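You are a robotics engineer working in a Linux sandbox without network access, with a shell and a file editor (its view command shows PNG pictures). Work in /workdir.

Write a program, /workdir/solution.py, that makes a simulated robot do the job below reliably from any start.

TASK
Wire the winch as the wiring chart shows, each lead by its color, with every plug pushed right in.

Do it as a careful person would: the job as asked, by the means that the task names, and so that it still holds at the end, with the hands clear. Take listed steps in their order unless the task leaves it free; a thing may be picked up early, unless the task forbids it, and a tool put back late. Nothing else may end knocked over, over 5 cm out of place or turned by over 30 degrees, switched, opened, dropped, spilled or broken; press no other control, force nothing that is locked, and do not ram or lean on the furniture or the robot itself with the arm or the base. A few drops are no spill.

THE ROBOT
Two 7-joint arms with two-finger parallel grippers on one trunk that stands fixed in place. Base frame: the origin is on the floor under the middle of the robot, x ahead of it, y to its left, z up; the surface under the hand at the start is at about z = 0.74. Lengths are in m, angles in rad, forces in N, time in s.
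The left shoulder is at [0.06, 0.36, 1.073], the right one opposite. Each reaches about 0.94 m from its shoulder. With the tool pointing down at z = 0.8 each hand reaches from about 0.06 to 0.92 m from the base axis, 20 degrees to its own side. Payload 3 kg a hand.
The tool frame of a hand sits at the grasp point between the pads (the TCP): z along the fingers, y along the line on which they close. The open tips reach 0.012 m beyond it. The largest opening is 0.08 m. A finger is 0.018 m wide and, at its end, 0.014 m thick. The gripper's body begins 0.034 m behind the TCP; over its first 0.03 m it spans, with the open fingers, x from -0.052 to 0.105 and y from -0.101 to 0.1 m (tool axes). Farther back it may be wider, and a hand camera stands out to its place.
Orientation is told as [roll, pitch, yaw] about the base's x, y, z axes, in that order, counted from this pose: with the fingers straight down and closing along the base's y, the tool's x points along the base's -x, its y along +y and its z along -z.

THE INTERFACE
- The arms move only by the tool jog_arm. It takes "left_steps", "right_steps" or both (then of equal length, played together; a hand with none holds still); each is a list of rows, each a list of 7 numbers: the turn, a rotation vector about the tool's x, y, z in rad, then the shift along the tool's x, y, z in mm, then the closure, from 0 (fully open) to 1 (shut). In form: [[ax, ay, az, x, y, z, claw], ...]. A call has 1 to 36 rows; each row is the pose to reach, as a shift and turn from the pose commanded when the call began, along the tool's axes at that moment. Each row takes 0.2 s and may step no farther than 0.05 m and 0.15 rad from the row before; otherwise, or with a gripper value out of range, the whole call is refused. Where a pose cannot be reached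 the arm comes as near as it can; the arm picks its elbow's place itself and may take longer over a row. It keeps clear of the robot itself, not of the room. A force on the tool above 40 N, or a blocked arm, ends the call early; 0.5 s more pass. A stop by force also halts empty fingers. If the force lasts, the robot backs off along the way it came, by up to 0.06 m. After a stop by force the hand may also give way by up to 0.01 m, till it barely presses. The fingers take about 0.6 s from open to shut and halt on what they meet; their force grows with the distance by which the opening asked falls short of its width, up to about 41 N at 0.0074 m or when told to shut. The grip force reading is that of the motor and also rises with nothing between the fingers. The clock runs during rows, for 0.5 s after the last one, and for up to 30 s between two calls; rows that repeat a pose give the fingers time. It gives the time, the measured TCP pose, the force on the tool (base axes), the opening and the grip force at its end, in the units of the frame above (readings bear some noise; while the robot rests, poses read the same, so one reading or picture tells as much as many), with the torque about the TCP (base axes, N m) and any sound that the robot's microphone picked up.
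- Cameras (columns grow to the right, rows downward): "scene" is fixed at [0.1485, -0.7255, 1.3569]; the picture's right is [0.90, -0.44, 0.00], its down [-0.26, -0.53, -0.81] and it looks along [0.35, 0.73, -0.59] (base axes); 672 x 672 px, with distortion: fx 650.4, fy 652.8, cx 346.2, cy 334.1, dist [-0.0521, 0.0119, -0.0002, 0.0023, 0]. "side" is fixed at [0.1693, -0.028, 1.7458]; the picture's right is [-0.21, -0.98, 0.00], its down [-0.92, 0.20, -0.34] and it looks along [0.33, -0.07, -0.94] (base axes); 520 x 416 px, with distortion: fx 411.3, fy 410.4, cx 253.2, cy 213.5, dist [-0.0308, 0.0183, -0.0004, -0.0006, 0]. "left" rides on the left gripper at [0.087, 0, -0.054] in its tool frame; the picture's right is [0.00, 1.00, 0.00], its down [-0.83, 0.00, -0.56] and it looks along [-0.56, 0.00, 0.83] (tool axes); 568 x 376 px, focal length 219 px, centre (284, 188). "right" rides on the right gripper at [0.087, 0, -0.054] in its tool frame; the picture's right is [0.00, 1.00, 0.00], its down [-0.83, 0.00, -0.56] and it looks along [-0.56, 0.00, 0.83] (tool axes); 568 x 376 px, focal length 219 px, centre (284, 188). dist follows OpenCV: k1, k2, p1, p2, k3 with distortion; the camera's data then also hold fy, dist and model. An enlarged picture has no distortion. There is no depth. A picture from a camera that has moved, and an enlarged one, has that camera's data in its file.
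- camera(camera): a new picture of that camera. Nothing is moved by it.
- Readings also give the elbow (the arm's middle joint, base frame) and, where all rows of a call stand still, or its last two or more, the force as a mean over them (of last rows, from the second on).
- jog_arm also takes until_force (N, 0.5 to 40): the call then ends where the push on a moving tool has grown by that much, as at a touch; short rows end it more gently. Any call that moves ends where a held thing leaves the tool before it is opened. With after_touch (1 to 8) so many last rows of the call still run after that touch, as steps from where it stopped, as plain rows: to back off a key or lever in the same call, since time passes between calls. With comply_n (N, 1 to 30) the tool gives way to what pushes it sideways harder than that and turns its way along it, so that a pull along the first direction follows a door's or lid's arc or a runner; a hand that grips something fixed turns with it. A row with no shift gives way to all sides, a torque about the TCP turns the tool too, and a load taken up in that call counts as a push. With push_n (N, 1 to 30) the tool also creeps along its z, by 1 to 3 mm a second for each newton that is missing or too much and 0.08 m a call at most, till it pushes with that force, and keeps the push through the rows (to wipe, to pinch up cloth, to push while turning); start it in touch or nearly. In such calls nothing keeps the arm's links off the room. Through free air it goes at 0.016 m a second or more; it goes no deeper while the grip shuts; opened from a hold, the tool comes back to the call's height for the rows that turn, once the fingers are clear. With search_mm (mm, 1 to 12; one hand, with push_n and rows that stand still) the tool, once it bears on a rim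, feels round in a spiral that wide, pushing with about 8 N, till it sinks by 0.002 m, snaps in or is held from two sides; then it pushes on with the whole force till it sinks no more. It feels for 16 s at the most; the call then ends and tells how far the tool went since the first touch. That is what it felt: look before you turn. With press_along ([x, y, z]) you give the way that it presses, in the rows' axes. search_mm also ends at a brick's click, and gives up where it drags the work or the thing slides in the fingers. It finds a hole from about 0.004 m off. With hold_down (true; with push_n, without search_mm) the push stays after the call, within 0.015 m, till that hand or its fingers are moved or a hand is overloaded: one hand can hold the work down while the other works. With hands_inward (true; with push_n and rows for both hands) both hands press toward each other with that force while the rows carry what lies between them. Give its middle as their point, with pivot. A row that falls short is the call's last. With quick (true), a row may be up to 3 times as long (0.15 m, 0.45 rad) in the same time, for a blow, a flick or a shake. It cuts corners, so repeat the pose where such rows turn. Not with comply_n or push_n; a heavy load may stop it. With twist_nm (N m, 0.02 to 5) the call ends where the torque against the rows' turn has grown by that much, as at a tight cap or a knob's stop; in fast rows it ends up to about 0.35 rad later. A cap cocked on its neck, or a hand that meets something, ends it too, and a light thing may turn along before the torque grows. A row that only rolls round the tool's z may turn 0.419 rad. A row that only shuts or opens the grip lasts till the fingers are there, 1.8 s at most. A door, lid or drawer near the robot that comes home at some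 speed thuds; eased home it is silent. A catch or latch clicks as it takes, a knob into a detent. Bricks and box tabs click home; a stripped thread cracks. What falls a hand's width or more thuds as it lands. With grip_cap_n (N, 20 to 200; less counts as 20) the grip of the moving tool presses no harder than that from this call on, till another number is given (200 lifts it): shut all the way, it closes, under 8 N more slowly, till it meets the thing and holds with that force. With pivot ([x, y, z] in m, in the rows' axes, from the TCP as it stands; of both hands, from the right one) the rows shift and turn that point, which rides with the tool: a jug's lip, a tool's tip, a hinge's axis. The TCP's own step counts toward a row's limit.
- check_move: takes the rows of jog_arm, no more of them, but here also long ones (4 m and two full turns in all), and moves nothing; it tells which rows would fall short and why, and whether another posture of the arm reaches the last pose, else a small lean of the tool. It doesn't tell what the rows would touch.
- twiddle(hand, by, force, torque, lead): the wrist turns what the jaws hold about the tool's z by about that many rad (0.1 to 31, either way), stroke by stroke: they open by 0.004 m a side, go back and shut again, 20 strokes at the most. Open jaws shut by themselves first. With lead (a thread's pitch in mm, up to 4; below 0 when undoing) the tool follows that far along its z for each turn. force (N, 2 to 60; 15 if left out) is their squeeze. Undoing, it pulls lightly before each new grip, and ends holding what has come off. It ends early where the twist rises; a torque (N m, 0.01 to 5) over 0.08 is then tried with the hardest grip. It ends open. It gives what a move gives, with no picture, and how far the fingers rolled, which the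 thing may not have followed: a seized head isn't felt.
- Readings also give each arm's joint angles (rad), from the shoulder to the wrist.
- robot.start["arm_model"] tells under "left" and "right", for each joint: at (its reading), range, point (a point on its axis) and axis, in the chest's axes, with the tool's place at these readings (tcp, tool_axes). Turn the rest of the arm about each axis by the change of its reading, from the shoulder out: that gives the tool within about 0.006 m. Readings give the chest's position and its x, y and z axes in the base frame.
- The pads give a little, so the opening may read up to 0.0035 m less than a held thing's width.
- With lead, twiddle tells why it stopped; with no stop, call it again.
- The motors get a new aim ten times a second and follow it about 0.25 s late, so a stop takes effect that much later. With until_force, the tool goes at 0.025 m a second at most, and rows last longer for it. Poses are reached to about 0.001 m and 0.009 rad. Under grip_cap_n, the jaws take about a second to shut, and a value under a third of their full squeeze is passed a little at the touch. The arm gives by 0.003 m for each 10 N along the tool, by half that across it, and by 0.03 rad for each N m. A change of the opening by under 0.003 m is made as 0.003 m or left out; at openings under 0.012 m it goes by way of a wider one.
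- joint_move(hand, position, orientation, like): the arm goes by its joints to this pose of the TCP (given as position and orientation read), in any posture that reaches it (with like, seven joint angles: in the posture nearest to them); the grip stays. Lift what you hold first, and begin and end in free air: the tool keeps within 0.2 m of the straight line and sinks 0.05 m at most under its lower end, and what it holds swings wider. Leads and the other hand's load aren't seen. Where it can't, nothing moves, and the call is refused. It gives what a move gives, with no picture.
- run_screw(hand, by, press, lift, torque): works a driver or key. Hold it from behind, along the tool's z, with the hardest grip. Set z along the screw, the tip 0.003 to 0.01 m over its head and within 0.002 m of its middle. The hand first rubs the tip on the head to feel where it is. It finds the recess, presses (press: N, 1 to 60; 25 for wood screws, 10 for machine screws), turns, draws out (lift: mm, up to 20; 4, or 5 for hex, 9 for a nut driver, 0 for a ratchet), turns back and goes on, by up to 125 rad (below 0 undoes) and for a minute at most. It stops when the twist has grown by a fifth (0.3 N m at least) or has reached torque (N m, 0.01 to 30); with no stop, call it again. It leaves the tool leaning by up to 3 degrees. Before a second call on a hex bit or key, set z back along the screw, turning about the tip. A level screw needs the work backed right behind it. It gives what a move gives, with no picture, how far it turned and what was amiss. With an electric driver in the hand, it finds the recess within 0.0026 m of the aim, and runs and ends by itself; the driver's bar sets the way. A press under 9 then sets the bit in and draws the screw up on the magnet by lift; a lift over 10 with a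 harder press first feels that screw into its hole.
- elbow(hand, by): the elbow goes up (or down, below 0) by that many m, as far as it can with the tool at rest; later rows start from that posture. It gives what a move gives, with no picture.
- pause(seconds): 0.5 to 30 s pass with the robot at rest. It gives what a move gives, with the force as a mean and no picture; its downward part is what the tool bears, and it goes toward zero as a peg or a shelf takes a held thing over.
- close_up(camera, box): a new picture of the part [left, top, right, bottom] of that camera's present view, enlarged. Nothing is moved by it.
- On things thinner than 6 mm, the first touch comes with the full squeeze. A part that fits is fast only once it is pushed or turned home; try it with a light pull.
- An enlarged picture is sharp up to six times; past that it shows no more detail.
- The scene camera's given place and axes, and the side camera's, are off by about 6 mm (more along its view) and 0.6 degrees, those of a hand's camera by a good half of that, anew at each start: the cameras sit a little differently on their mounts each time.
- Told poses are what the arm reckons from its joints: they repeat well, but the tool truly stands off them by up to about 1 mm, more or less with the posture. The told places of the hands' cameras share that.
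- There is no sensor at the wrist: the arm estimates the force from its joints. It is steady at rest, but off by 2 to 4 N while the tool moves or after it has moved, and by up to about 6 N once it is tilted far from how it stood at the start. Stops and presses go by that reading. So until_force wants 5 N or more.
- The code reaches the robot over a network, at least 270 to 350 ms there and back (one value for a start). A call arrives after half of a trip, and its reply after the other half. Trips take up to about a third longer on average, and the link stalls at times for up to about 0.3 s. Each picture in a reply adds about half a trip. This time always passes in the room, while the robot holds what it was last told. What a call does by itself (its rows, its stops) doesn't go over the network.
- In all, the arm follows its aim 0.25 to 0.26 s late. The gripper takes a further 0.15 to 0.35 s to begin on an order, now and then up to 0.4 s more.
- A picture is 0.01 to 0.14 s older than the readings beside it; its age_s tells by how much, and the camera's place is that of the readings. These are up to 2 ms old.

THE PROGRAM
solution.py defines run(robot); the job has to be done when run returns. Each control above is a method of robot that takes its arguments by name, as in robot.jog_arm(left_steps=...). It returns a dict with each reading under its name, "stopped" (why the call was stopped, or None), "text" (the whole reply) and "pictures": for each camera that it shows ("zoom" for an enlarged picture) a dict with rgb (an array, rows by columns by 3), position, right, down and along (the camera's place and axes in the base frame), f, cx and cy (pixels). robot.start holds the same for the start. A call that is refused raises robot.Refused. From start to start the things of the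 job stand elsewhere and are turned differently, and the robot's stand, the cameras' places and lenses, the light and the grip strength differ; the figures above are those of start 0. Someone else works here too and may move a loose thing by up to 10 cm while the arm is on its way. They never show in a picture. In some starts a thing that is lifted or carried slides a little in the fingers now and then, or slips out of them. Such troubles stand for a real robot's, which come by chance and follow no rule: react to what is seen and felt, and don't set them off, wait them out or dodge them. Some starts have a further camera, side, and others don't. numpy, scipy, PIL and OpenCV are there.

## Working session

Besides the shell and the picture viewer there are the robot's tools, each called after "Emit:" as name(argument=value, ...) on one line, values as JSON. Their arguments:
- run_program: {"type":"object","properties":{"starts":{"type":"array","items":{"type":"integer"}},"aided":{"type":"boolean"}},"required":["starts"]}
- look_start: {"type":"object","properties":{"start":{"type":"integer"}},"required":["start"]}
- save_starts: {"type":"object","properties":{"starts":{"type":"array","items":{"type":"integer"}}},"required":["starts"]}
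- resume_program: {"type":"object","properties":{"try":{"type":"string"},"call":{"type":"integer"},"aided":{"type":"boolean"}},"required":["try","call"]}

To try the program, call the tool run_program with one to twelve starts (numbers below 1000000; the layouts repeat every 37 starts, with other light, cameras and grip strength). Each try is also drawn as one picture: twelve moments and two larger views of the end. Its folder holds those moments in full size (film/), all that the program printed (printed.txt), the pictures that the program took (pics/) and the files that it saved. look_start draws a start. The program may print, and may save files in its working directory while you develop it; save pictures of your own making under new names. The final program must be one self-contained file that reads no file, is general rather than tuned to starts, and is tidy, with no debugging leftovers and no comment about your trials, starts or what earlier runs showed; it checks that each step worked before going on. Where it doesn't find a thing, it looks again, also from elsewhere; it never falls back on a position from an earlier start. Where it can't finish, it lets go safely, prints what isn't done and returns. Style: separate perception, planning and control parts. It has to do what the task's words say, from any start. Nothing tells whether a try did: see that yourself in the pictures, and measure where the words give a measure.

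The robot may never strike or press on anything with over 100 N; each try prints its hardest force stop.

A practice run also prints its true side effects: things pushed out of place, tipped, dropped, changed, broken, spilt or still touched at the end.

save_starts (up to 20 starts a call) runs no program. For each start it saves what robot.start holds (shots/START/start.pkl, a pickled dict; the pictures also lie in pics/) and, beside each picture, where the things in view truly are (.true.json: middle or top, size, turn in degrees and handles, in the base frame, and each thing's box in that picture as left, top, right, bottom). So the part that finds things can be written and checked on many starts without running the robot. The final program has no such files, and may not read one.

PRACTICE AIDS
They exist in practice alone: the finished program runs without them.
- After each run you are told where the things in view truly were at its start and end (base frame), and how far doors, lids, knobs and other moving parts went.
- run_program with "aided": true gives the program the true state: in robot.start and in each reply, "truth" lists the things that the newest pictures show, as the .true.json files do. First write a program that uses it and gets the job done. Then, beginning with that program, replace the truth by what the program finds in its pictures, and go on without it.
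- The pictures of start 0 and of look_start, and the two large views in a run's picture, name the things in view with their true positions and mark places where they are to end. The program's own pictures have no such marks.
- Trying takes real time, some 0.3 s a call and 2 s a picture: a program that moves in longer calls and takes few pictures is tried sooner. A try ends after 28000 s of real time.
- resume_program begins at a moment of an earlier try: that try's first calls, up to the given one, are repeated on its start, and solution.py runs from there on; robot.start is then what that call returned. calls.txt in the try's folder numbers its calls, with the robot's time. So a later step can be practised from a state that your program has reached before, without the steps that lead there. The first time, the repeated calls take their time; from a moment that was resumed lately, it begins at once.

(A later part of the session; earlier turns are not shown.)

```bash
cd /workdir/dev && cat p0.py p4.py
```

```text
"""Wire the winch: read the chart, then plug each coloured lead into its two sockets.

Three parts: perception (pictures to sockets, wiring and plugs), planning (order of the work,
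grasps, postures and clearance) and control (arm moves, each followed by a check).
Lengths are in metres, angles in radians, forces in newtons.
"""
from contextlib import suppress
from dataclasses import dataclass, replace
from functools import partial
from itertools import product

import cv2
import numpy as np
from scipy.optimize import least_squares, minimize
from scipy.spatial.transform import Rotation

UP = np.array([0.0, 0.0, 1.0])
TABLE_Z = 0.74
COLOURS = ("red", "yellow", "green", "blue", "black")

# A socket: its height, and the radii of its dark hole and of the pale ring round it.
SOCKET_Z = TABLE_Z + 0.042
HOLE_RADIUS, RING_RADIUS = 0.0033, 0.0082

# A plug along its axis, from its middle: end of the boot, barrel from heel to collar, tip of the pin.
BOOT, HEEL, COLLAR, TIP = -0.036, -0.026, 0.006, 0.036
BARREL_RADIUS, PIN_RADIUS = 0.0075, 0.003
LYING_Z = TABLE_Z + BARREL_RADIUS


def unit(vector):
    return vector / np.linalg.norm(vector, axis=-1, keepdims=True)


def direction(heading, pitch=0.0):
    return np.array([np.cos(heading) * np.cos(pitch), np.sin(heading) * np.cos(pitch), np.sin(pitch)])


def wrap(angle):
    return (angle + np.pi) % (2 * np.pi) - np.pi


def around(point, *half_sizes):
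    """The corners of a box round a point."""
    return point + np.stack(np.meshgrid(*[(-half, half) for half in half_sizes]), axis=-1).reshape(-1, 3)


def box_points(*spans):
    ticks = [np.linspace(low, high, int((high - low) / 0.008) + 2) for low, high in spans]
    return np.stack(np.meshgrid(*ticks), axis=-1).reshape(-1, 3)


HAND_POINTS = np.vstack([box_points((-0.022, 0.022), (-0.101, 0.101), (-0.06, -0.035)),
                         box_points((-0.032, 0.032), (-0.101, 0.101), (-0.10, -0.06)),
                         box_points((-0.052, -0.029), (-0.03, 0.03), (-0.082, -0.046)),
                         box_points((0.077, 0.105), (-0.018, 0.018), (-0.08, -0.047))])


def finger_points(opening):
    """Points that fill each of the two fingers, in the tool's axes."""
    finger = np.vstack([box_points((-0.009, 0.009), (0, 0.014), (-0.008, 0.012)),
                        box_points((-0.01, 0.01), (0.004, 0.026), (-0.034, -0.02))]) + [0, opening / 2, 0]
    return finger, finger * [1, -1, 1]


@dataclass
class Plug:
    colour: str
    centre: np.ndarray
    heading: float
    pitch: float = 0.0
    score: float = 0.0

    @property
    def axis(self):
        return direction(self.heading, self.pitch)

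    def at(self, distance):
        return self.centre + np.multiply.outer(distance, self.axis)


class Row:
    """The sockets from left to right, and their frame: depth into the devices, along to the left, height."""

    def __init__(self, sockets, heading):
        self.heading = heading
        self.inward = direction(heading)
        self.left = np.cross(UP, self.inward)
        self.sockets = sockets[np.argsort(-sockets @ self.left)]
        self.origin = sockets.mean(axis=0) * [1, 1, 0]
        self.places = self.along(self.sockets)

    def depth(self, points):
        return (points - self.origin) @ self.inward

    def along(self, points):
        return (points - self.origin) @ self.left

    def point(self, depth, along, height):
        return self.origin + depth * self.inward + along * self.left + height * UP


# ---------------------------------------------------------------------------------------------
# Control
# ---------------------------------------------------------------------------------------------

OVERVIEW_Z = TABLE_Z + 0.23
RELEASE_OPENING = 0.028     # wide enough to let go, narrow enough to pass between seated plugs
DESCENT = np.r_[np.linspace(0.046, 0.01, 10), np.linspace(0.006, -FEEL, 6)]     # heights over a grasp, slowing
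TOUCH_FORCE = 6
PUSH_FORCE = 30
HOME = 0.0025               # a plug is home with its collar no farther than this from the socket
ATTEMPTS = 11
MOST_SNAGS = 5


class Mishap(Exception):
    """A step did not work out."""


class Refusal(Mishap):
    """A move could not be made, and nothing has moved."""


class Snag(Mishap):
    """A move through free air was stopped by a force."""


class Arm:
    """One arm with its gripper and camera. Rows count from the commanded pose, so that is kept as the aim."""

    def __init__(self, robot, hand):
        self.robot, self.hand, self.reply = robot, hand, robot.start
        self.kinematics = Kinematics(robot.start, hand)
        self.aim, self.closure, self.mount = self.pose, 0.0, np.zeros(6)
        self.touchdown = None     # the hand's last pose down on the table
        self.first_view = View(robot.start["pictures"][hand], hand, self.pose, self.opening)

    @property
    def pose(self):
        turn = Rotation.from_euler("xyz", self.reply[f"{self.hand}_orientation"])
        return Pose(np.array(self.reply[f"{self.hand}_position"]), turn.as_matrix() @ FINGERS_DOWN)

    @property
    def opening(self):
        return self.reply[f"{self.hand}_width"]

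    def call(self, control, **arguments):
        try:
            return control(**arguments)
        except self.robot.Refused as refusal:
            raise Refusal(f"a call was refused: {refusal}") from refusal

    def jog(self, *goals, opening=None, step=0.04, rest=0, **guard):
        """Straight moves through the goals. With a guard it tells whether the call was stopped early."""
        if opening is not None:
            self.closure = float(np.clip(1 - opening / FULL_OPENING, 0, 1))
        poses = [self.aim]
        for goal in goals or [self.aim]:
            poses += poses[-1].path_to(goal, step, 0.12)
        rows = [[*self.aim.turn_to(pose).tolist(),
                 *(1000 * (pose.position - self.aim.position) @ self.aim.axes).tolist(), self.closure]
                for pose in poses[1:] + poses[-1:] * rest]
        self.reply = self.call(self.robot.jog_arm, **{f"{self.hand}_steps": rows}, **guard)
        stopped = self.reply["stopped"]
        self.aim = self.pose if stopped or "push_n" in guard else poses[-1]
        if self.pose.position[2] < LYING_Z + 0.025:
            self.touchdown = self.pose
        if not guard:
            self.check_arrival()
        return bool(stopped)

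    def check_arrival(self):
        stopped = self.reply["stopped"]
        if stopped:
            raise (Snag if "force" in stopped else Mishap)(stopped.split(";")[0])
        if np.linalg.norm(self.pose.position - self.aim.position) > 0.006:
            raise Mishap(f"the {self.hand} hand fell short")

    def swing(self, goal):
        """One move by the joints."""
        joints = self.kinematics.posture(goal)
        if joints is None:
            raise Refusal(f"a pose is out of the {self.hand} hand's reach")
        orientation = Rotation.from_matrix(goal.axes @ FINGERS_DOWN).as_euler("xyz")
        self.reply = self.call(self.robot.joint_move, hand=self.hand, position=goal.position.tolist(),
                               orientation=orientation.tolist(), like=joints.tolist())
        self.aim = self.pose if self.reply["stopped"] else goal
        self.check_arrival()

    def travel(self, goal, step=0.45, turn=1.2):
        """A long move by the joints, in parts short enough to stay near the straight line; else straight along it."""
        for pose in self.pose.path_to(goal, step, turn)[:-1]:
            with suppress(Refusal):
                self.swing(pose)
        try:
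            self.swing(goal)
        except Refusal:
            self.jog(goal)

    def approach(self, goal):
        """Travels with the empty hand. Where the wrist has to roll far, it does so high over the table."""
        joints = self.kinematics.posture(goal)
        if joints is not None and abs(joints[6] - self.reply[f"{self.hand}_joint angles"][6]) > 2.2:
            for pose in (self.pose, goal):
                if pose.position[2] < OVERVIEW_Z - 0.05 and self.kinematics.reaches(pose.at_height(OVERVIEW_Z)):
                    self.travel(pose.at_height(OVERVIEW_Z), turn=np.inf)
        self.travel(goal)

    def look(self, points=None):
        """A picture from the hand's camera, enlarged round the points if there are any."""
        if points is None:
            picture = self.call(self.robot.camera, camera=self.hand)["pictures"][self.hand]
        else:
            first, now = self.first_view, self.pose
            pixels = first.project(first.tool.position + (points - now.position) @ now.axes @ first.tool.axes.T)
            size = np.array(first.rgb.shape[1::-1])
            box = np.r_[np.clip(pixels.min(axis=0) - 4, 0, size - 40), np.clip(pixels.max(axis=0) + 4, 40, size)]
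            picture = self.call(self.robot.close_up, camera=self.hand, box=box.astype(int).tolist())["pictures"]["zoom"]
        view = View(picture, self.hand, self.pose, self.opening)
        view.remount(self.mount)
        return view

    def holds(self, grip):
        """Whether the shut fingers stand as far apart as the plug's barrel, or its cable, makes them."""
        return self.closure == 1 and (0.001 if grip.on_cable else 0.0115) < self.opening < 0.016

    def press(self, way):
        """Presses the held plug along this way, feeling for the hole. Tells whether it snapped in."""
        self.jog(rest=4, push_n=PUSH_FORCE, press_along=(way @ self.aim.axes).tolist(), search_mm=6)
        return "snap" in self.reply["text"]


class Job:
    def __init__(self, robot):
        self.arms = {hand: Arm(robot, hand) for hand in ("left", "right")}
        self.active = None
        self.row = self.wiring = None
        self.places = {}      # colour: where along the row its leftmost loose plug was last seen
        self.gaps = {}        # socket with a plug in it: how far that stands out from home
        self.parked = {}      # colour: the place, left of the devices, where it waits
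        self.pushes = []      # the socket of every push so far
        self.attempt = self.snags = 0

    def use(self, hand):
        """Gives the table to one hand, or to none; the other waits at its side."""
        if self.active not in (None, hand):
            arm = self.arms[self.active]
            side = arm.kinematics.side
            arm.travel(Pose(np.array([0.45, 0.6 * side, 1.05]), attitude(0.3 * side, LEAN)), step=0.6)
        self.active = hand
        return self.arms.get(hand)

    def go_to(self, pose, *also):
        """Brings an empty hand to the pose: the one at work if it reaches this and the other poses."""
        for hand in sorted(self.arms, key=lambda hand: hand != self.active):
            if self.arms[hand].kinematics.reaches(pose, *also):
                arm = self.use(hand)
                arm.approach(pose)
                return arm
        raise Mishap("a pose is out of both hands' reach")

    def survey(self):
        """Finds the sockets, calibrates both cameras on them and reads the chart."""
        for ahead, aside in ((0.48, 0.0), (0.48, 0.12), (0.48, -0.12), (0.56, 0.05), (0.42, -0.05)):
            views = []
            for arm in self.arms.values():
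                across = aside + 0.28 * arm.kinematics.side
                arm.jog(Pose(np.array([ahead, across, 1.02]), attitude(0, 0.3, camera_ahead=False)))
                views += [arm.look(around(np.array([ahead + 0.24, across + half, SOCKET_Z]), 0.1, 0.16, 0.012))
                          for half in (-0.15, 0.15)]
            row = find_row(views)
            if row:
                break
        else:
            raise Mishap("the sockets were not all found")

        def stand(depth, along, height):
            point = row.point(depth, along - 0.6 * row.origin[1], height)
            return point + max(0.0, 0.45 - point[0]) * row.inward

        def half_row(side):
            return around(row.point(0, 0.11 * side, SOCKET_Z), 0.02, 0.2, 0.02)

        for arm in self.arms.values():
            side = arm.kinematics.side
            arm.jog(Pose(stand(-0.16, 0.34 * side, 0.96), attitude(row.heading - 0.5 * side, 0.15, camera_ahead=False)))
            views.append(arm.look(half_row(side)))
        for hand in ("right", "left"):
            arm = self.use(hand)
            side = arm.kinematics.side
            arm.travel(Pose(stand(-0.2, 0.09 * side, 0.9), attitude(row.heading, 1.1)), turn=np.inf)
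            views.append(arm.look(half_row(side)))
            arm.travel(Pose(stand(-0.24, 0.04 * side, 1.0), attitude(row.heading, 1.4)))
            views.append(arm.look(around(row.point(0.1, 0, 0.93), 0.1, 0.25, 0.12)))
            self.wiring = self.wiring or read_chart(views[-1], row)
        self.row, mounts = adjust_row(views, row)
        for hand, arm in self.arms.items():
            arm.mount = mounts[hand]
        for depth, along in ((-0.15, 0.0), (-0.2, 0.1), (-0.2, -0.1)):
            if not self.wiring:
                arm = self.go_to(Pose(stand(depth, along, 1.05), attitude(row.heading, 1.4)))
                self.wiring = read_chart(arm.look(around(row.point(0.2, 0, 0.95), 0.05, 0.22, 0.12)), self.row)
        if not self.wiring:
            raise Mishap("the chart could not be read")

    def socket_plug(self, index):
        """The plug that belongs in a socket, as it stands when it is home."""
        return Plug(self.wiring[index], self.row.sockets[index] - COLLAR * self.row.inward, self.row.heading)

    def is_home(self, index):
        """Whether a plug is seen to be home. Once it has had a second firm push, more is put down to the camera."""
        return self.gaps.get(index, np.inf) <= (HOME if self.pushes.count(index) < 2 else 2 * HOME)

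    def seated_plugs(self):
        return [replace(self.socket_plug(index), centre=self.socket_plug(index).at(-gap))
                for index, gap in self.gaps.items()]

    def find(self, colour):
        """Looks for a lead where it was last seen, then all over the table. Gives its loose plugs and the sight."""
        known = [self.places[colour] + offset for offset in np.roll((-0.03, 0.09, -0.12), -self.attempt)[:2]
                 if colour in self.places]
        for depth, along in [*product([-0.17], known), *product((-0.17, -0.25), (0.2, -0.2, 0.45, -0.45))]:
            pose = Pose(self.row.point(depth, along, OVERVIEW_Z), attitude(self.row.heading, LEAN))
            try:
                sight = scan_table(self.go_to(pose).look(), self.row, self.seated_plugs())
            except Snag:
                raise
            except Mishap:
                continue
            for plug in sorted(sight.plugs, key=lambda plug: self.row.along(plug.centre)):
                self.places[plug.colour] = self.row.along(plug.centre)
            if any(plug.colour == colour for plug in sight.plugs):
                return left_to_right([plug for plug in sight.plugs if plug.colour == colour]), sight
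        raise Mishap(f"no loose {colour} plug was seen")

    def crosses_wiring(self, start, end):
        low, high = (end, start - 0.05) if end < start else (start + 0.05, end)
        return any(low < self.row.places[index] < high for index in self.gaps)

    def plan(self, hands, plugs, sight, errand):
        arms = {hand: self.arms[hand].kinematics for hand in hands}
        transfer = plan_transfer(arms, self.row, plugs, sight, self.seated_plugs(), errand, max(0, self.attempt - 1))
        if transfer is None:
            raise Mishap(f"no hand can take the {plugs[0].colour} plug")
        return transfer

    def take(self, rough, sight, errand):
        """Measures the plug of a roughly planned transfer from close by and lifts it. Gives the exact transfer."""
        arm, colour = self.use(rough.hand), rough.plug.colour
        arm.approach(rough.grasp.pose.shifted(HOVER * UP))
        plug = measure_plug(arm.look(around(rough.plug.centre, 0.048, 0.048, 0.008)), rough.plug)
        if plug is None:
            raise Mishap(f"the {colour} plug is not where it was")
        others = [other for other in sight.plugs if other is not rough.plug]
        transfer = self.plan([rough.hand], [plug], replace(sight, plugs=others), errand)
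        grasp = transfer.grasp
        if np.linalg.norm(arm.aim.turn_to(grasp.pose)) > 0.35:
            arm.approach(grasp.pose.shifted(HOVER * UP))
        arm.jog(grasp.pose.shifted(0.05 * UP), opening=grasp.opening, rest=2)
        arm.jog(*(grasp.pose.shifted(height * UP) for height in DESCENT), until_force=TOUCH_FORCE)
        if arm.pose.position[2] > grasp.pose.position[2] + 0.007:
            raise Mishap(f"something lies in the fingers' way to the {colour} plug")
        arm.jog(arm.aim.at_height(arm.pose.position[2] + 0.0005), opening=0)
        if not arm.holds(grasp.grip):
            raise Mishap(f"the fingers missed the {colour} plug")
        raised = arm.aim.shifted(0.01 * UP)
        arm.jog(raised, self.drawn_back(raised), self.drawn_back(raised).at_height(max(DRAG_Z, raised.position[2])))
        return transfer

    def drawn_back(self, pose):
        """The pose, moved clear of the seated plugs."""
        return pose.shifted(min(0, -0.11 - self.row.depth(pose.position)) * self.row.inward)

    def carry(self, transfer, way):
        arm = self.arms[transfer.hand]
        for pose in way:
            self.places[transfer.plug.colour] = self.row.along((arm.pose.position + pose.position) / 2)
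            arm.travel(pose, step=0.25)
            if not arm.holds(transfer.grasp.grip):
                raise Mishap(f"the {transfer.plug.colour} plug slipped in the fingers")
        self.places[transfer.plug.colour] = self.row.along(arm.pose.position)

    def let_go(self):
        """Lays down what the hand at work holds, and lifts the open hand."""
        arm = self.arms[self.active]
        if arm.closure == 1 and arm.opening > 0.001 and arm.pose.position[2] > LYING_Z + 0.02:
            with suppress(Mishap):
                low = self.drawn_back(arm.pose).at_height(LYING_Z + 0.03)
                if np.linalg.norm(low.position - arm.pose.position) > 0.06:
                    arm.travel(low.at_height(DRAG_Z), step=0.25)
                arm.jog(low, low.at_height(LYING_Z + 0.0095), step=0.006, until_force=TOUCH_FORCE)
        with suppress(Mishap):
            arm.jog(opening=max(arm.opening, RELEASE_OPENING), rest=1)
        with suppress(Mishap):
            arm.jog(arm.aim.at_height(max(arm.aim.position[2], LYING_Z + HOVER + 0.01)))

    def unhook(self):
        """Frees a hand that a cable holds back, by opening it wide where it last touched down and that is slack."""
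        arm = self.arms[self.active]
        self.snags += 1
        if self.snags > MOST_SNAGS:
            raise Mishap("a hand keeps getting caught")
        if arm.touchdown and np.linalg.norm(arm.touchdown.position - arm.pose.position) < 0.25:
            with suppress(Mishap):
                arm.jog(arm.touchdown.shifted(0.04 * UP), step=0.02)
                arm.jog(arm.touchdown, step=0.004, until_force=TOUCH_FORCE)
                arm.jog(opening=0.04 + 0.015 * self.snags, rest=2)

    def push_home(self, arm, grip, index):
        """Pushes the held plug into the socket in front of it and lets go. One that has not gone in is drawn back."""
        row = self.row
        self.pushes.append(index)
        if not arm.press(row.inward):
            if row.depth(arm.pose.position) < row.depth(entry_pose(row, index, grip, -0.015).position):
                arm.jog(entry_pose(row, index, grip, 0.035), step=0.004)
                return False
            arm.jog(arm.aim.shifted(0.015 * row.inward), step=0.002, until_force=PUSH_FORCE + 3)
        self.gaps[index] = 0.0
        arm.jog(opening=RELEASE_OPENING, rest=1)
        arm.jog(arm.aim.shifted(0.035 * UP - 0.015 * row.inward), self.inspection_pose(index))
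        return True

    def insert(self, transfer, index):
        """Measures how the plug sits in the fingers, lines it up and pushes it home. Tells whether it went in."""
        arm, grip, row, colour = self.arms[transfer.hand], transfer.grasp.grip, self.row, self.wiring[index]
        for _ in range(2):
            centre = arm.pose.position + grip.back * row.inward - grip.above * UP
            held = measure_held(arm.look(around(centre, 0.048, 0.02, 0.008)), Plug(colour, centre, row.heading))
            grip = held and grip.corrected(arm.pose.position, held)
            if not (grip and grip.suits_socket):
                return False
            arm.jog(entry_pose(row, index, grip, 0.008))
            if self.push_home(arm, grip, index):
                return True
        return False

    def plug_in(self, index):
        """One try at getting a loose plug into a socket. It may end with the plug laid down for another grip."""
        colour, row = self.wiring[index], self.row
        partner = next((other for other in self.gaps if self.wiring[other] == colour), None)
        if self.attempt in (3, 7) and colour in self.places and self.make_room(index, partner):
            return
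        plugs, sight = self.find(colour)
        plug = plugs[0]     # taken by its right plug, a lead would trail to the left, under the wired ones
        beyond_wiring = self.crosses_wiring(self.places[colour], row.places[index])
        if partner is not None:
            if self.attempt < 2 and self.clear_strays(sight, row.places[max(index, partner)]):
                return
            errand = Errand(row.places[partner] - TRAIL, index, tethered=True)
        elif crossed(plugs) and self.attempt < ATTEMPTS - 2:
            plug = plugs[self.attempt % 2]      # only a lift by the cable that lies on top undoes a crossing
            errand = Errand(row.places[index] - TRAIL if beyond_wiring else self.places[colour], hanging=True)
        elif beyond_wiring:
            errand = Errand(row.places[index] - 0.07, index, hanging=True)
        else:
            errand = Errand(row.places[index], index)
        transfer = self.take(self.plan(self.arms, [plug], sight, errand), sight, errand)
        self.carry(transfer, transfer.way)
        if transfer.to_socket:
            if self.insert(transfer, index):
                self.places[colour] = row.places[index] - TRAIL
                return
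            print(f"The {colour} plug sits badly in the fingers or did not go in; taking it anew.")
            self.carry(transfer, [transfer.spot])
        self.let_go()

    def inspection_pose(self, index):
        return Pose(self.row.sockets[index] - 0.095 * self.row.inward + 0.07 * UP, attitude(self.row.heading, LEAN))

    def inspect(self, index):
        """Measures how far a socket's plug stands out, and forgets the plug if it is not there."""
        pose, plug, arm = self.inspection_pose(index), self.socket_plug(index), self.arms.get(self.active)
        if arm is None or np.linalg.norm(arm.pose.position - pose.position) > 0.01:
            arm = self.go_to(pose)
        self.gaps[index] = seating_gap(arm.look(around(plug.at(-0.02), 0.045, 0.04, 0.008)), plug)
        if self.gaps[index] is None:
            del self.gaps[index]

    def grip_seated(self, index):
        """Shuts a hand on the plug that stands in a socket."""
        grip = Grip.from_table()
        pose = grip.pose(self.socket_plug(index).at(-self.gaps[index]), self.row.heading)
        arm = self.go_to(self.inspection_pose(index), entry_pose(self.row, index, grip, -0.04))
        arm.jog(pose.shifted(0.035 * UP - 0.015 * self.row.inward), opening=RELEASE_OPENING, rest=2)
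        arm.jog(pose, step=0.005, until_force=TOUCH_FORCE)
        arm.jog(opening=0)
        return arm, Grasp(pose, self.row.heading, RELEASE_OPENING, grip, 0)

    def push_again(self, index):
        """Takes a plug that is only partly in its socket, and pushes it home."""
        arm, grasp = self.grip_seated(index)
        if not (arm.holds(grasp.grip) and self.push_home(arm, grasp.grip, index)):
            del self.gaps[index]
            raise Mishap(f"the {self.wiring[index]} plug could not be pushed home")

    def lay_out_anew(self, index):
        """Pulls a lead's one seated plug, and lifts the lead high to free its other plug before laying it down."""
        print(f"Laying the {self.wiring[index]} lead out anew.")
        arm, grasp = self.grip_seated(index)
        errand = Errand(self.row.places[index] - TRAIL, hanging=True)
        transfer = route(arm.hand, arm.kinematics, self.row, self.socket_plug(index), grasp, errand)
        pulled = entry_pose(self.row, index, grasp.grip, 0.035)
        if transfer and arm.holds(grasp.grip) and not arm.jog(pulled, step=0.003, until_force=PUSH_FORCE + 8):
            del self.gaps[index]
            self.carry(transfer, [self.drawn_back(pulled)] + transfer.way)
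        else:
            arm.jog(opening=RELEASE_OPENING, rest=1)
        self.let_go()

    def lies_loose(self, colour):
        return colour not in self.parked and all(self.wiring[index] != colour for index in self.gaps)

    def draw_aside(self, colour, at_least_to=np.inf):
        """Moves a loose lead some way to the right, if there is room. Tells whether it was moved."""
        return not self.shift(colour, max(min(self.places[colour] - 0.12, at_least_to), waiting_place(self.row)))

    def clear_strays(self, sight, edge):
        """Draws aside a loose lead that would be wired over, left of this edge. Tells whether it did."""
        return any(self.lies_loose(colour) and self.draw_aside(colour, edge - 0.1)
                   for colour in strays(sight.plugs, self.row, edge))

    def make_room(self, index, partner):
        """Frees a plug that cannot be taken, by moving its own lead or a loose one near it. Tells whether it did."""
        colour = self.wiring[index]
        if partner is None:
            return self.draw_aside(colour, self.row.places[index])
        near = [name for name in self.places
                if self.lies_loose(name) and abs(self.places[name] - self.places[colour]) < 0.15]
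        if not any(map(self.draw_aside, near)):
            self.lay_out_anew(partner)
        return True

    def connect(self, *sockets):
        """One step toward having the plugs home in these sockets, in turn. Tells whether that is seen to be so."""
        index = next((index for index in sockets if not self.is_home(index)), sockets[-1])
        if index not in self.gaps:
            self.plug_in(index)
        elif not self.is_home(index):
            self.push_again(index)
        if index in self.gaps:
            self.inspect(index)
        return all(map(self.is_home, sockets))

    def wire(self, first, second):
        self.persist(self.connect, first)
        if first in self.gaps:
            self.persist(self.connect, first, second)

    def shift(self, colour, place):
        """One try at getting a lead's left plug to a place along the row. Tells whether it lies there already."""
        plugs, sight = self.find(colour)
        start = self.places[colour]
        if abs(start - place) < 0.06:
            return True
        hanging = self.crosses_wiring(start, place)
        if place > start:
            errand = Errand(place, hanging=hanging, overshoot=0.04)
        else:
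            plugs, errand = plugs[::-1], Errand(place - TRAIL, hanging=hanging)
        rough = self.plan(self.arms, plugs, sight, errand)
        if abs(self.row.along(rough.spot.position - rough.plug.centre + self.row.origin)) < 0.04:
            return True
        transfer = self.take(rough, sight, errand)
        self.carry(transfer, transfer.way)
        self.let_go()
        return False

    def persist(self, step, *arguments):
        """Repeats a step until it tells that it is finished, letting go after every mishap."""
        for self.attempt in range(ATTEMPTS):
            try:
                if step(*arguments):
                    return
            except Mishap as mishap:
                print(f"Trying again: {mishap}.")
                if isinstance(mishap, Snag):
                    self.unhook()
                self.let_go()

    def work(self):
        self.survey()
        order = work_order(self.wiring)
        for colour in COLOURS:
            if colour not in self.places:
                self.persist(self.find, colour)
        self.parked = parking_places(order, self.places, self.row)
        for colour, place in self.parked.items():
            self.persist(self.shift, colour, place)
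        for colour, sockets in order.items():
            while colour in self.parked and (topmost := self.parked.popitem()[0]) != colour:
                self.persist(self.shift, topmost, waiting_place(self.row))      # it may lie on the one that is wanted
            self.wire(*sockets)
        for _ in range(3):      # go over all sockets until none needs another push
            pushes = len(self.pushes)
            for sockets in reversed(order.values()):
                self.wire(*sockets)
            if len(self.pushes) == pushes:
                break

    def finish(self):
        """Takes the hands clear and tells what is not done."""
        if self.active:
            self.let_go()
            with suppress(Mishap):
                self.use(None)
        missing = [f"{colour} in socket {index + 1} from the left" for index, colour in enumerate(self.wiring or [])
                   if not self.is_home(index)]
        if not self.wiring:
            print("Not done: no lead is plugged in.")
        else:
            print(f"Not done: {', '.join(missing)}." if missing else "All plugs are home.")


def run(robot):
    job = Job(robot)
    try:
        job.work()
    except Mishap as mishap:
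        print(f"Stopping: {mishap}.")
    job.finish()
```

```bash
cd /workdir/dev && cat p3.py
```

```text
# ---------------------------------------------------------------------------------------------
# Planning
# ---------------------------------------------------------------------------------------------

FINGERS_DOWN = np.diag([-1.0, 1.0, -1.0])
FULL_OPENING = 0.08
LEAN = 0.5                  # lean of the fingers at which the camera clears the devices' tops
HOLD_BACK = 0.016           # the TCP lies this far behind a held plug's middle
PADS_AHEAD = 0.004          # and the pads meet the plug this far ahead of the TCP
FEEL = 0.002                # the fingers feel for the table this far under a grasp's height
HOVER = 0.09                # height over a plug from which it is measured
DEVICES_TOP = TABLE_Z + 0.115
LYING_DEPTH = -0.13         # where plugs are laid down, in front of the devices
DRAG_Z = TABLE_Z + 0.075    # carried at this height, a plug draws the rest of its lead over the table
HANG_Z = TABLE_Z + 0.45     # carried at this height, the lead hangs clear of the others
TRAIL = 0.13                # how far a lead's free plug trails to the right of the other
SPLAY = 0.6                 # and how far its springy cable turns it outward

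# Choices for a grasp, with their costs: (lean, camera ahead), and the TCP's place behind the plug's middle.
STANCES = {(LEAN, True): 0, (0.65, True): 1, (0.8, True): 2.5, (0.0, True): 1, (0.0, False): 1.5}
HOLDS = {HOLD_BACK: 0, 0.021: 0.7, 0.012: 0.7, 0.004: 1, 0.05: 4, 0.065: 5}
REGRASP_COST = 5


def attitude(heading, lean, camera_ahead=True):
    """Tool axes with the fingers leaning toward the heading, and the camera ahead of or behind them."""
    axes = Rotation.from_euler("xyz", [0, -lean, heading]).as_matrix() @ FINGERS_DOWN
    return axes * [-1, -1, 1] if camera_ahead else axes


@dataclass
class Pose:
    position: np.ndarray
    axes: np.ndarray

    def shifted(self, shift):
        return Pose(self.position + shift, self.axes)

    def at_height(self, height):
        return self.shifted((height - self.position[2]) * UP)

    def turn_to(self, goal):
        return Rotation.from_matrix(self.axes.T @ goal.axes).as_rotvec()

    def path_to(self, goal, longest_step, longest_turn):
        """Evenly spaced poses on the straight way to the goal, the goal included."""
        shift, turn = goal.position - self.position, self.turn_to(goal)
        count = int(max(np.linalg.norm(shift) / longest_step, np.linalg.norm(turn) / longest_turn)) + 1
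        return [Pose(self.position + share * shift, self.axes @ Rotation.from_rotvec(share * turn).as_matrix())
                for share in np.arange(1, count + 1) / count]


@dataclass
class Grip:
    """How a hand holds a level plug: the fingers' lean, and the TCP's place behind its middle and over its axis."""
    lean: float
    back: float
    above: float
    camera_ahead: bool = True

    @staticmethod
    def from_table(lean=LEAN, back=HOLD_BACK, camera_ahead=True):
        """The grip that results with the fingertips down on the table."""
        return Grip(lean, back, 0.012 * np.cos(lean) + 0.009 * np.sin(lean) - BARREL_RADIUS, camera_ahead)

    @property
    def on_cable(self):
        return -self.back < BOOT

    @property
    def suits_socket(self):
        """Whether the plug can be pushed home with fingers and camera clear of the devices."""
        camera_z = SOCKET_Z + self.above + 0.077 * np.sin(self.lean) + 0.047 * np.cos(self.lean)
        return self.camera_ahead and camera_z > DEVICES_TOP + 0.004 and self.lean < 0.95 and 0.0095 < self.back < 0.027

    def pose(self, centre, heading):
        return Pose(centre - self.back * direction(heading) + self.above * UP,
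                    attitude(heading, self.lean, self.camera_ahead))

    def corrected(self, tcp, plug):
        """The true grip, given where the TCP is and where the plug is seen."""
        offset, over = plug.centre - tcp, direction(plug.heading, plug.pitch + np.pi / 2)
        return replace(self, lean=self.lean - plug.pitch, back=offset @ plug.axis, above=-offset @ over)


class Kinematics:
    """One arm's geometry, to choose postures with the elbow swung out and the wrist far from straight."""

    def __init__(self, start, hand):
        model, chest = start["arm_model"][hand], np.array(start["chest position"])
        self.side = 1 if hand == "left" else -1
        self.readings, self.limits = np.array(model["at"]), np.array(model["range"])
        self.pivots, self.hinges = np.array(model["point"]) + chest, unit(np.array(model["axis"]))
        self.tool = Pose(np.array(model["tcp"]) + chest, np.array(model["tool_axes"]).T)
        self.known = {}

    def forward(self, joints):
        """The tool's pose, and a point on and the direction of each joint's axis."""
        turns = Rotation.from_rotvec(self.hinges * (joints - self.readings)[:, None]).as_matrix()
        axes, shift, pivots, hinges = np.eye(3), np.zeros(3), [], []
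        for pivot, hinge, turn in zip(self.pivots, self.hinges, turns):
            pivots.append(axes @ pivot + shift)
            hinges.append(axes @ hinge)
            shift, axes = shift + axes @ (pivot - turn @ pivot), axes @ turn
        return Pose(axes @ self.tool.position + shift, axes @ self.tool.axes), np.array(pivots), np.array(hinges)

    def solve(self, goal, swing, joints):
        """Joint angles for the goal with the elbow swung outward by this angle, or None."""
        for _ in range(40):
            tool, pivots, hinges = self.forward(joints)
            line = unit(pivots[4] - pivots[0])
            up = unit(UP - line[2] * line)
            out = self.side * np.cross(up, line)
            high, wide = (pivots[3] - pivots[0]) @ up, (pivots[3] - pivots[0]) @ out
            error = np.r_[goal.position - tool.position,
                          0.3 * Rotation.from_matrix(goal.axes @ tool.axes.T).as_rotvec(),
                          0.1 * (swing - np.arctan2(wide, high))]
            if np.linalg.norm(error) < 3e-4:
                return joints
            swings = np.cross(hinges[:3], pivots[3] - pivots[:3]) @ (high * out - wide * up) / (high ** 2 + wide ** 2)
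            jacobian = np.vstack([np.cross(hinges, tool.position - pivots).T, 0.3 * hinges.T,
                                  np.r_[0.1 * swings, np.zeros(4)]])
            step = jacobian.T @ np.linalg.solve(jacobian @ jacobian.T + 1e-4 * np.eye(7), error)
            joints = np.clip(joints + step * min(1, 0.4 / np.abs(step).max()), *self.limits.T)
        return None

    def posture(self, goal):
        """The most comfortable joint angles for about this goal, or None if it is out of reach."""
        key = tuple(np.rint(np.r_[goal.position / 0.01, goal.axes.ravel() / 0.05]))
            self.known[key] = self.search(goal)

    def search(self, goal):
        offset = goal.position - self.pivots[0]
        bearing = np.arctan2(-self.side * offset[1], offset[0])
        guess = min((np.array([bearing - 0.9, 0.9, 0.9, 2.0, -1.7, 0.6, roll]) for roll in np.linspace(-3.4, 1.8, 9)),
                    key=lambda joints: np.linalg.norm(self.forward(joints)[0].axes - goal.axes))
        best, least = None, np.inf
        for swing in (1.0, 0.7, 1.3):
            joints = self.solve(goal, swing, guess)
            if joints is None:
                continue
            room = np.minimum(joints - self.limits[:, 0], self.limits[:, 1] - joints)
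            strain = (10 * np.sum(np.maximum(0, 0.35 - room) ** 2) + 0.3 * (swing - 1.0) ** 2
                      + 4 * max(0, 0.6 - joints[5]) ** 2 + 4 * max(0, 0.7 - joints[1]) ** 2)
            if room.min() > 0.04 and joints[3] > 0.75 and strain < least:
                best, least = joints, strain
            if least < 0.03:
                break
        return best

    def reaches(self, *poses):
        return all(self.posture(pose) is not None for pose in poses)


def clearance(pose, opening, row, plugs):
    """The least gap between the hand, as it comes down and closes, and the devices, the chart or these plugs."""
    fingers = [finger for width in np.arange(opening, BARREL_RADIUS, -0.03) for finger in finger_points(width)]
    points = pose.position + np.vstack([HAND_POINTS, *fingers]) @ pose.axes.T
    depth = row.depth(points)
    gap = min(np.maximum(-depth, points[:, 2] - DEVICES_TOP).min(), 0.09 - depth.max())
    for plug in plugs:
        nearest = plug.at(np.clip((points - plug.centre) @ plug.axis, BOOT, TIP))
        radius = np.where((nearest - plug.centre) @ plug.axis > COLLAR, PIN_RADIUS, BARREL_RADIUS)
        offsets = np.maximum(points - nearest, [-np.inf, -np.inf, 0])
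        gap = min(gap, (np.linalg.norm(offsets, axis=1) - radius).min())
    return gap


@dataclass
class Grasp:
    pose: Pose
    heading: float
    opening: float
    grip: Grip
    cost: float


def grasps(plug):
    """All ways to take a plug, by its barrel or its cable. Fingers that meet it askew turn it and shove it on."""
    for (lean, camera_ahead), back, skew, slack in product(STANCES, HOLDS, np.linspace(-1, 1, 9), (0.008, 0.004)):
        grip, heading, spot = Grip.from_table(lean, back, camera_ahead), plug.heading + skew, plug.at(PADS_AHEAD - back)
        rise = spot[2] - LYING_Z
        pose = grip.pose(spot - min(0, rise) * UP + (back - PADS_AHEAD) * direction(heading), heading)
        grip = Grip(lean - plug.pitch, back + 0.013 * abs(skew), grip.above - np.clip(rise, 0, FEEL), camera_ahead)
        opening = min(FULL_OPENING, 2 * (BARREL_RADIUS / np.cos(skew) + 0.012 * abs(np.tan(skew)) + slack))
        cost = (STANCES[lean, camera_ahead] + HOLDS[back] + 2 * abs(skew) + 5 * skew ** 2 + 200 * (0.008 - slack)
                + 18 * max(0, min(plug.pitch, LEAN - grip.lean)))
        yield Grasp(pose, heading, opening, grip, cost)


def caught(points, grasp, plug, reach):
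    """How many of these points beside a plug the fingers close on, within reach ahead of and behind the pads."""
    offsets = points - grasp.pose.position
    return np.sum((np.abs(offsets @ direction(grasp.heading) - PADS_AHEAD) < reach)
                  & (np.abs(offsets @ grasp.pose.axes[:, 1]) < grasp.opening / 2 + 0.014)
                  & (np.abs((points - plug.centre) @ direction(plug.heading + np.pi / 2)) > BARREL_RADIUS + 0.004))


def hindrance(grasp, plug, row, sight, seated, wary):
    """The cost of what lies in a grasp's way: endless for devices, plugs and, if wary, cables that are wired."""
    beside = [row.along(other.centre) - row.along(grasp.pose.position) for other in seated]
    if grasp.grip.on_cable and seated and min(beside) < 0.04 and max(beside) > -0.04:
        return np.inf   # the fingers could not tell this cable from one that is wired
    wired = {other.colour for other in seated} - {plug.colour}
    if wary and any(caught(sight.cover[colour], grasp, plug, 0.018) > 2 for colour in wired):
        return np.inf   # a finger would hook into its loop
    gap = clearance(grasp.pose, grasp.opening, row, [other for other in sight.plugs if other is not plug] + seated)
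    cables = sum(caught(points, grasp, plug, 0.012) for points in sight.cover.values())
    return 600 * max(0, 0.006 - gap) + 0.3 * cables if gap > 0.001 else np.inf


def left_to_right(plugs, place=-0.1):
    """A lead's loose plugs in their order as seen from its bend, going by a place on the cables behind them."""
    left = np.cross(UP, sum(plug.axis for plug in plugs))
    return sorted(plugs, key=lambda plug: -plug.at(place) @ left)


def crossed(plugs):
    """Whether the cables of a lead's loose plugs cross behind them."""
    return left_to_right(plugs)[0] is not left_to_right(plugs, 0.0)[0]


def strays(plugs, row, edge):
    """The colours of those plugs that, or whose cables, lie left of this place along the row."""
    return [plug.colour for plug in plugs if row.along(plug.at(np.array([0, -0.12]))).max() > edge]


def entry_pose(row, index, grip, gap):
    """The hand's pose with the held plug in line with a socket, and its tip this far in front of it."""
    return grip.pose(row.sockets[index] - (TIP + gap) * row.inward, row.heading)


def work_order(wiring):
    """The colours with their two sockets, in an order that keeps the table to the right of the work free.

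    Leads go in from left to right, and the first plug of each leaves the second lying to its right.
    Where that is among finished leads, the first plug takes the lead's right-hand socket.
    """
    pairs = {colour: [index for index, name in enumerate(wiring) if name == colour] for colour in COLOURS}
    order, last_used = {}, -1
    for colour, (left, right) in sorted(pairs.items(), key=lambda item: item[1][1]):
        order[colour] = (left, right) if left > last_used else (right, left)
        last_used = right
    return order


def parking_places(order, places, row):
    """New places, left of the devices, for the leads that lie where others are to be wired before them."""
    in_the_way, right_end = set(), np.inf
    for colour, sockets in order.items():
        if places.get(colour, -np.inf) > right_end - 0.03:
            in_the_way.add(colour)
        right_end = row.places[max(sockets)]
    spots = row.places[0] + np.linspace(0.24, 0.125, len(in_the_way))
    return dict(zip(sorted(in_the_way, key=lambda colour: -places[colour]), spots))


def waiting_place(row):
    """Where a lead that is fetched back waits its turn, right of the devices."""
    return row.places[-1] - 0.13


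@dataclass
class Errand:
    """Where a plug is wanted: in a socket if there is one, and else on the table at a place along the row."""
    place: float
    socket: int = None
    hanging: bool = False     # the lead has to be lifted high, over others or to unwind
    tethered: bool = False    # the lead's other plug is in already
    overshoot: float = 0.0    # going this far beyond the place draws the free plug up close


@dataclass
class Transfer:
    """One hand's move with a plug. It ends in front of a socket, or over the spot where the plug is laid down."""
    hand: str
    plug: Plug
    grasp: Grasp
    way: list
    spot: Pose
    to_socket: bool
    cost: float


def route(hand, kinematics, row, plug, grasp, errand):
    """The transfer with this hand and grasp that does the errand, or gets as far as it can; or None."""
    def pose(along, height=DRAG_Z, splay=SPLAY * errand.tethered):
        return grasp.grip.pose(row.point(LYING_DEPTH, along, height), row.heading - splay)

    def way_to(end):
        if errand.hanging:
            return [pose(start, HANG_Z), pose(end, HANG_Z), pose(end)]
        return [pose(end + errand.overshoot)] * bool(errand.overshoot) + [pose(end)]

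    start = row.along(plug.centre)
    if not kinematics.reaches(grasp.pose, grasp.pose.shifted(HOVER * UP)):
        return None
    for end in np.linspace(errand.place, start, 2 + int(abs(start - errand.place) / 0.025)):
        if kinematics.reaches(pose(end, LYING_Z), *way_to(end)[::-1]):
            break
    else:
        return None
    if abs(kinematics.posture(grasp.pose)[6] - kinematics.posture(pose(end))[6]) > 3.8:
        return None     # the wrist would go the long way round and wind up the lead
    if errand.socket is not None and grasp.grip.suits_socket:
        before, home = (entry_pose(row, errand.socket, grasp.grip, gap) for gap in (0.035, -0.04))
        way = way_to(errand.place) * errand.hanging + [pose(row.places[errand.socket], splay=0), before]
        if kinematics.reaches(home, *way):
            return Transfer(hand, plug, grasp, way, pose(end), True, 0)
    return Transfer(hand, plug, grasp, way_to(end), pose(end), False,
                    REGRASP_COST * (errand.socket is not None) + 20 * abs(end - errand.place))


def plan_transfer(arms, row, plugs, sight, seated, errand, failures):
    """The cheapest transfer of one of these plugs, of which the first is preferred; None if there is none.

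    After failures the costs are shaken up, so that another grasp gets its turn; after many, it is less wary.
    """
    options = [(grasp.cost + 6 * ((rank + failures // 3) % len(plugs)) + 2 * failures * chance, plug, grasp)
               for rank, plug in enumerate(plugs)
               for grasp, chance in zip(grasps(plug), iter(np.random.default_rng(failures).random, None))]
    best, least = None, np.inf
    for cost, plug, grasp in sorted(options, key=lambda option: option[0]):
        cost += hindrance(grasp, plug, row, sight, seated, failures < 7) if cost < least else np.inf
        for hand, kinematics in arms.items():
            crossing = max(0, -kinematics.side * (plug.centre[1] + row.point(0, errand.place, 0)[1]))
            transfer = cost + crossing < least and route(hand, kinematics, row, plug, grasp, errand)
            if transfer and cost + crossing + transfer.cost < least:
                best, least = transfer, cost + crossing + transfer.cost
    return best
```

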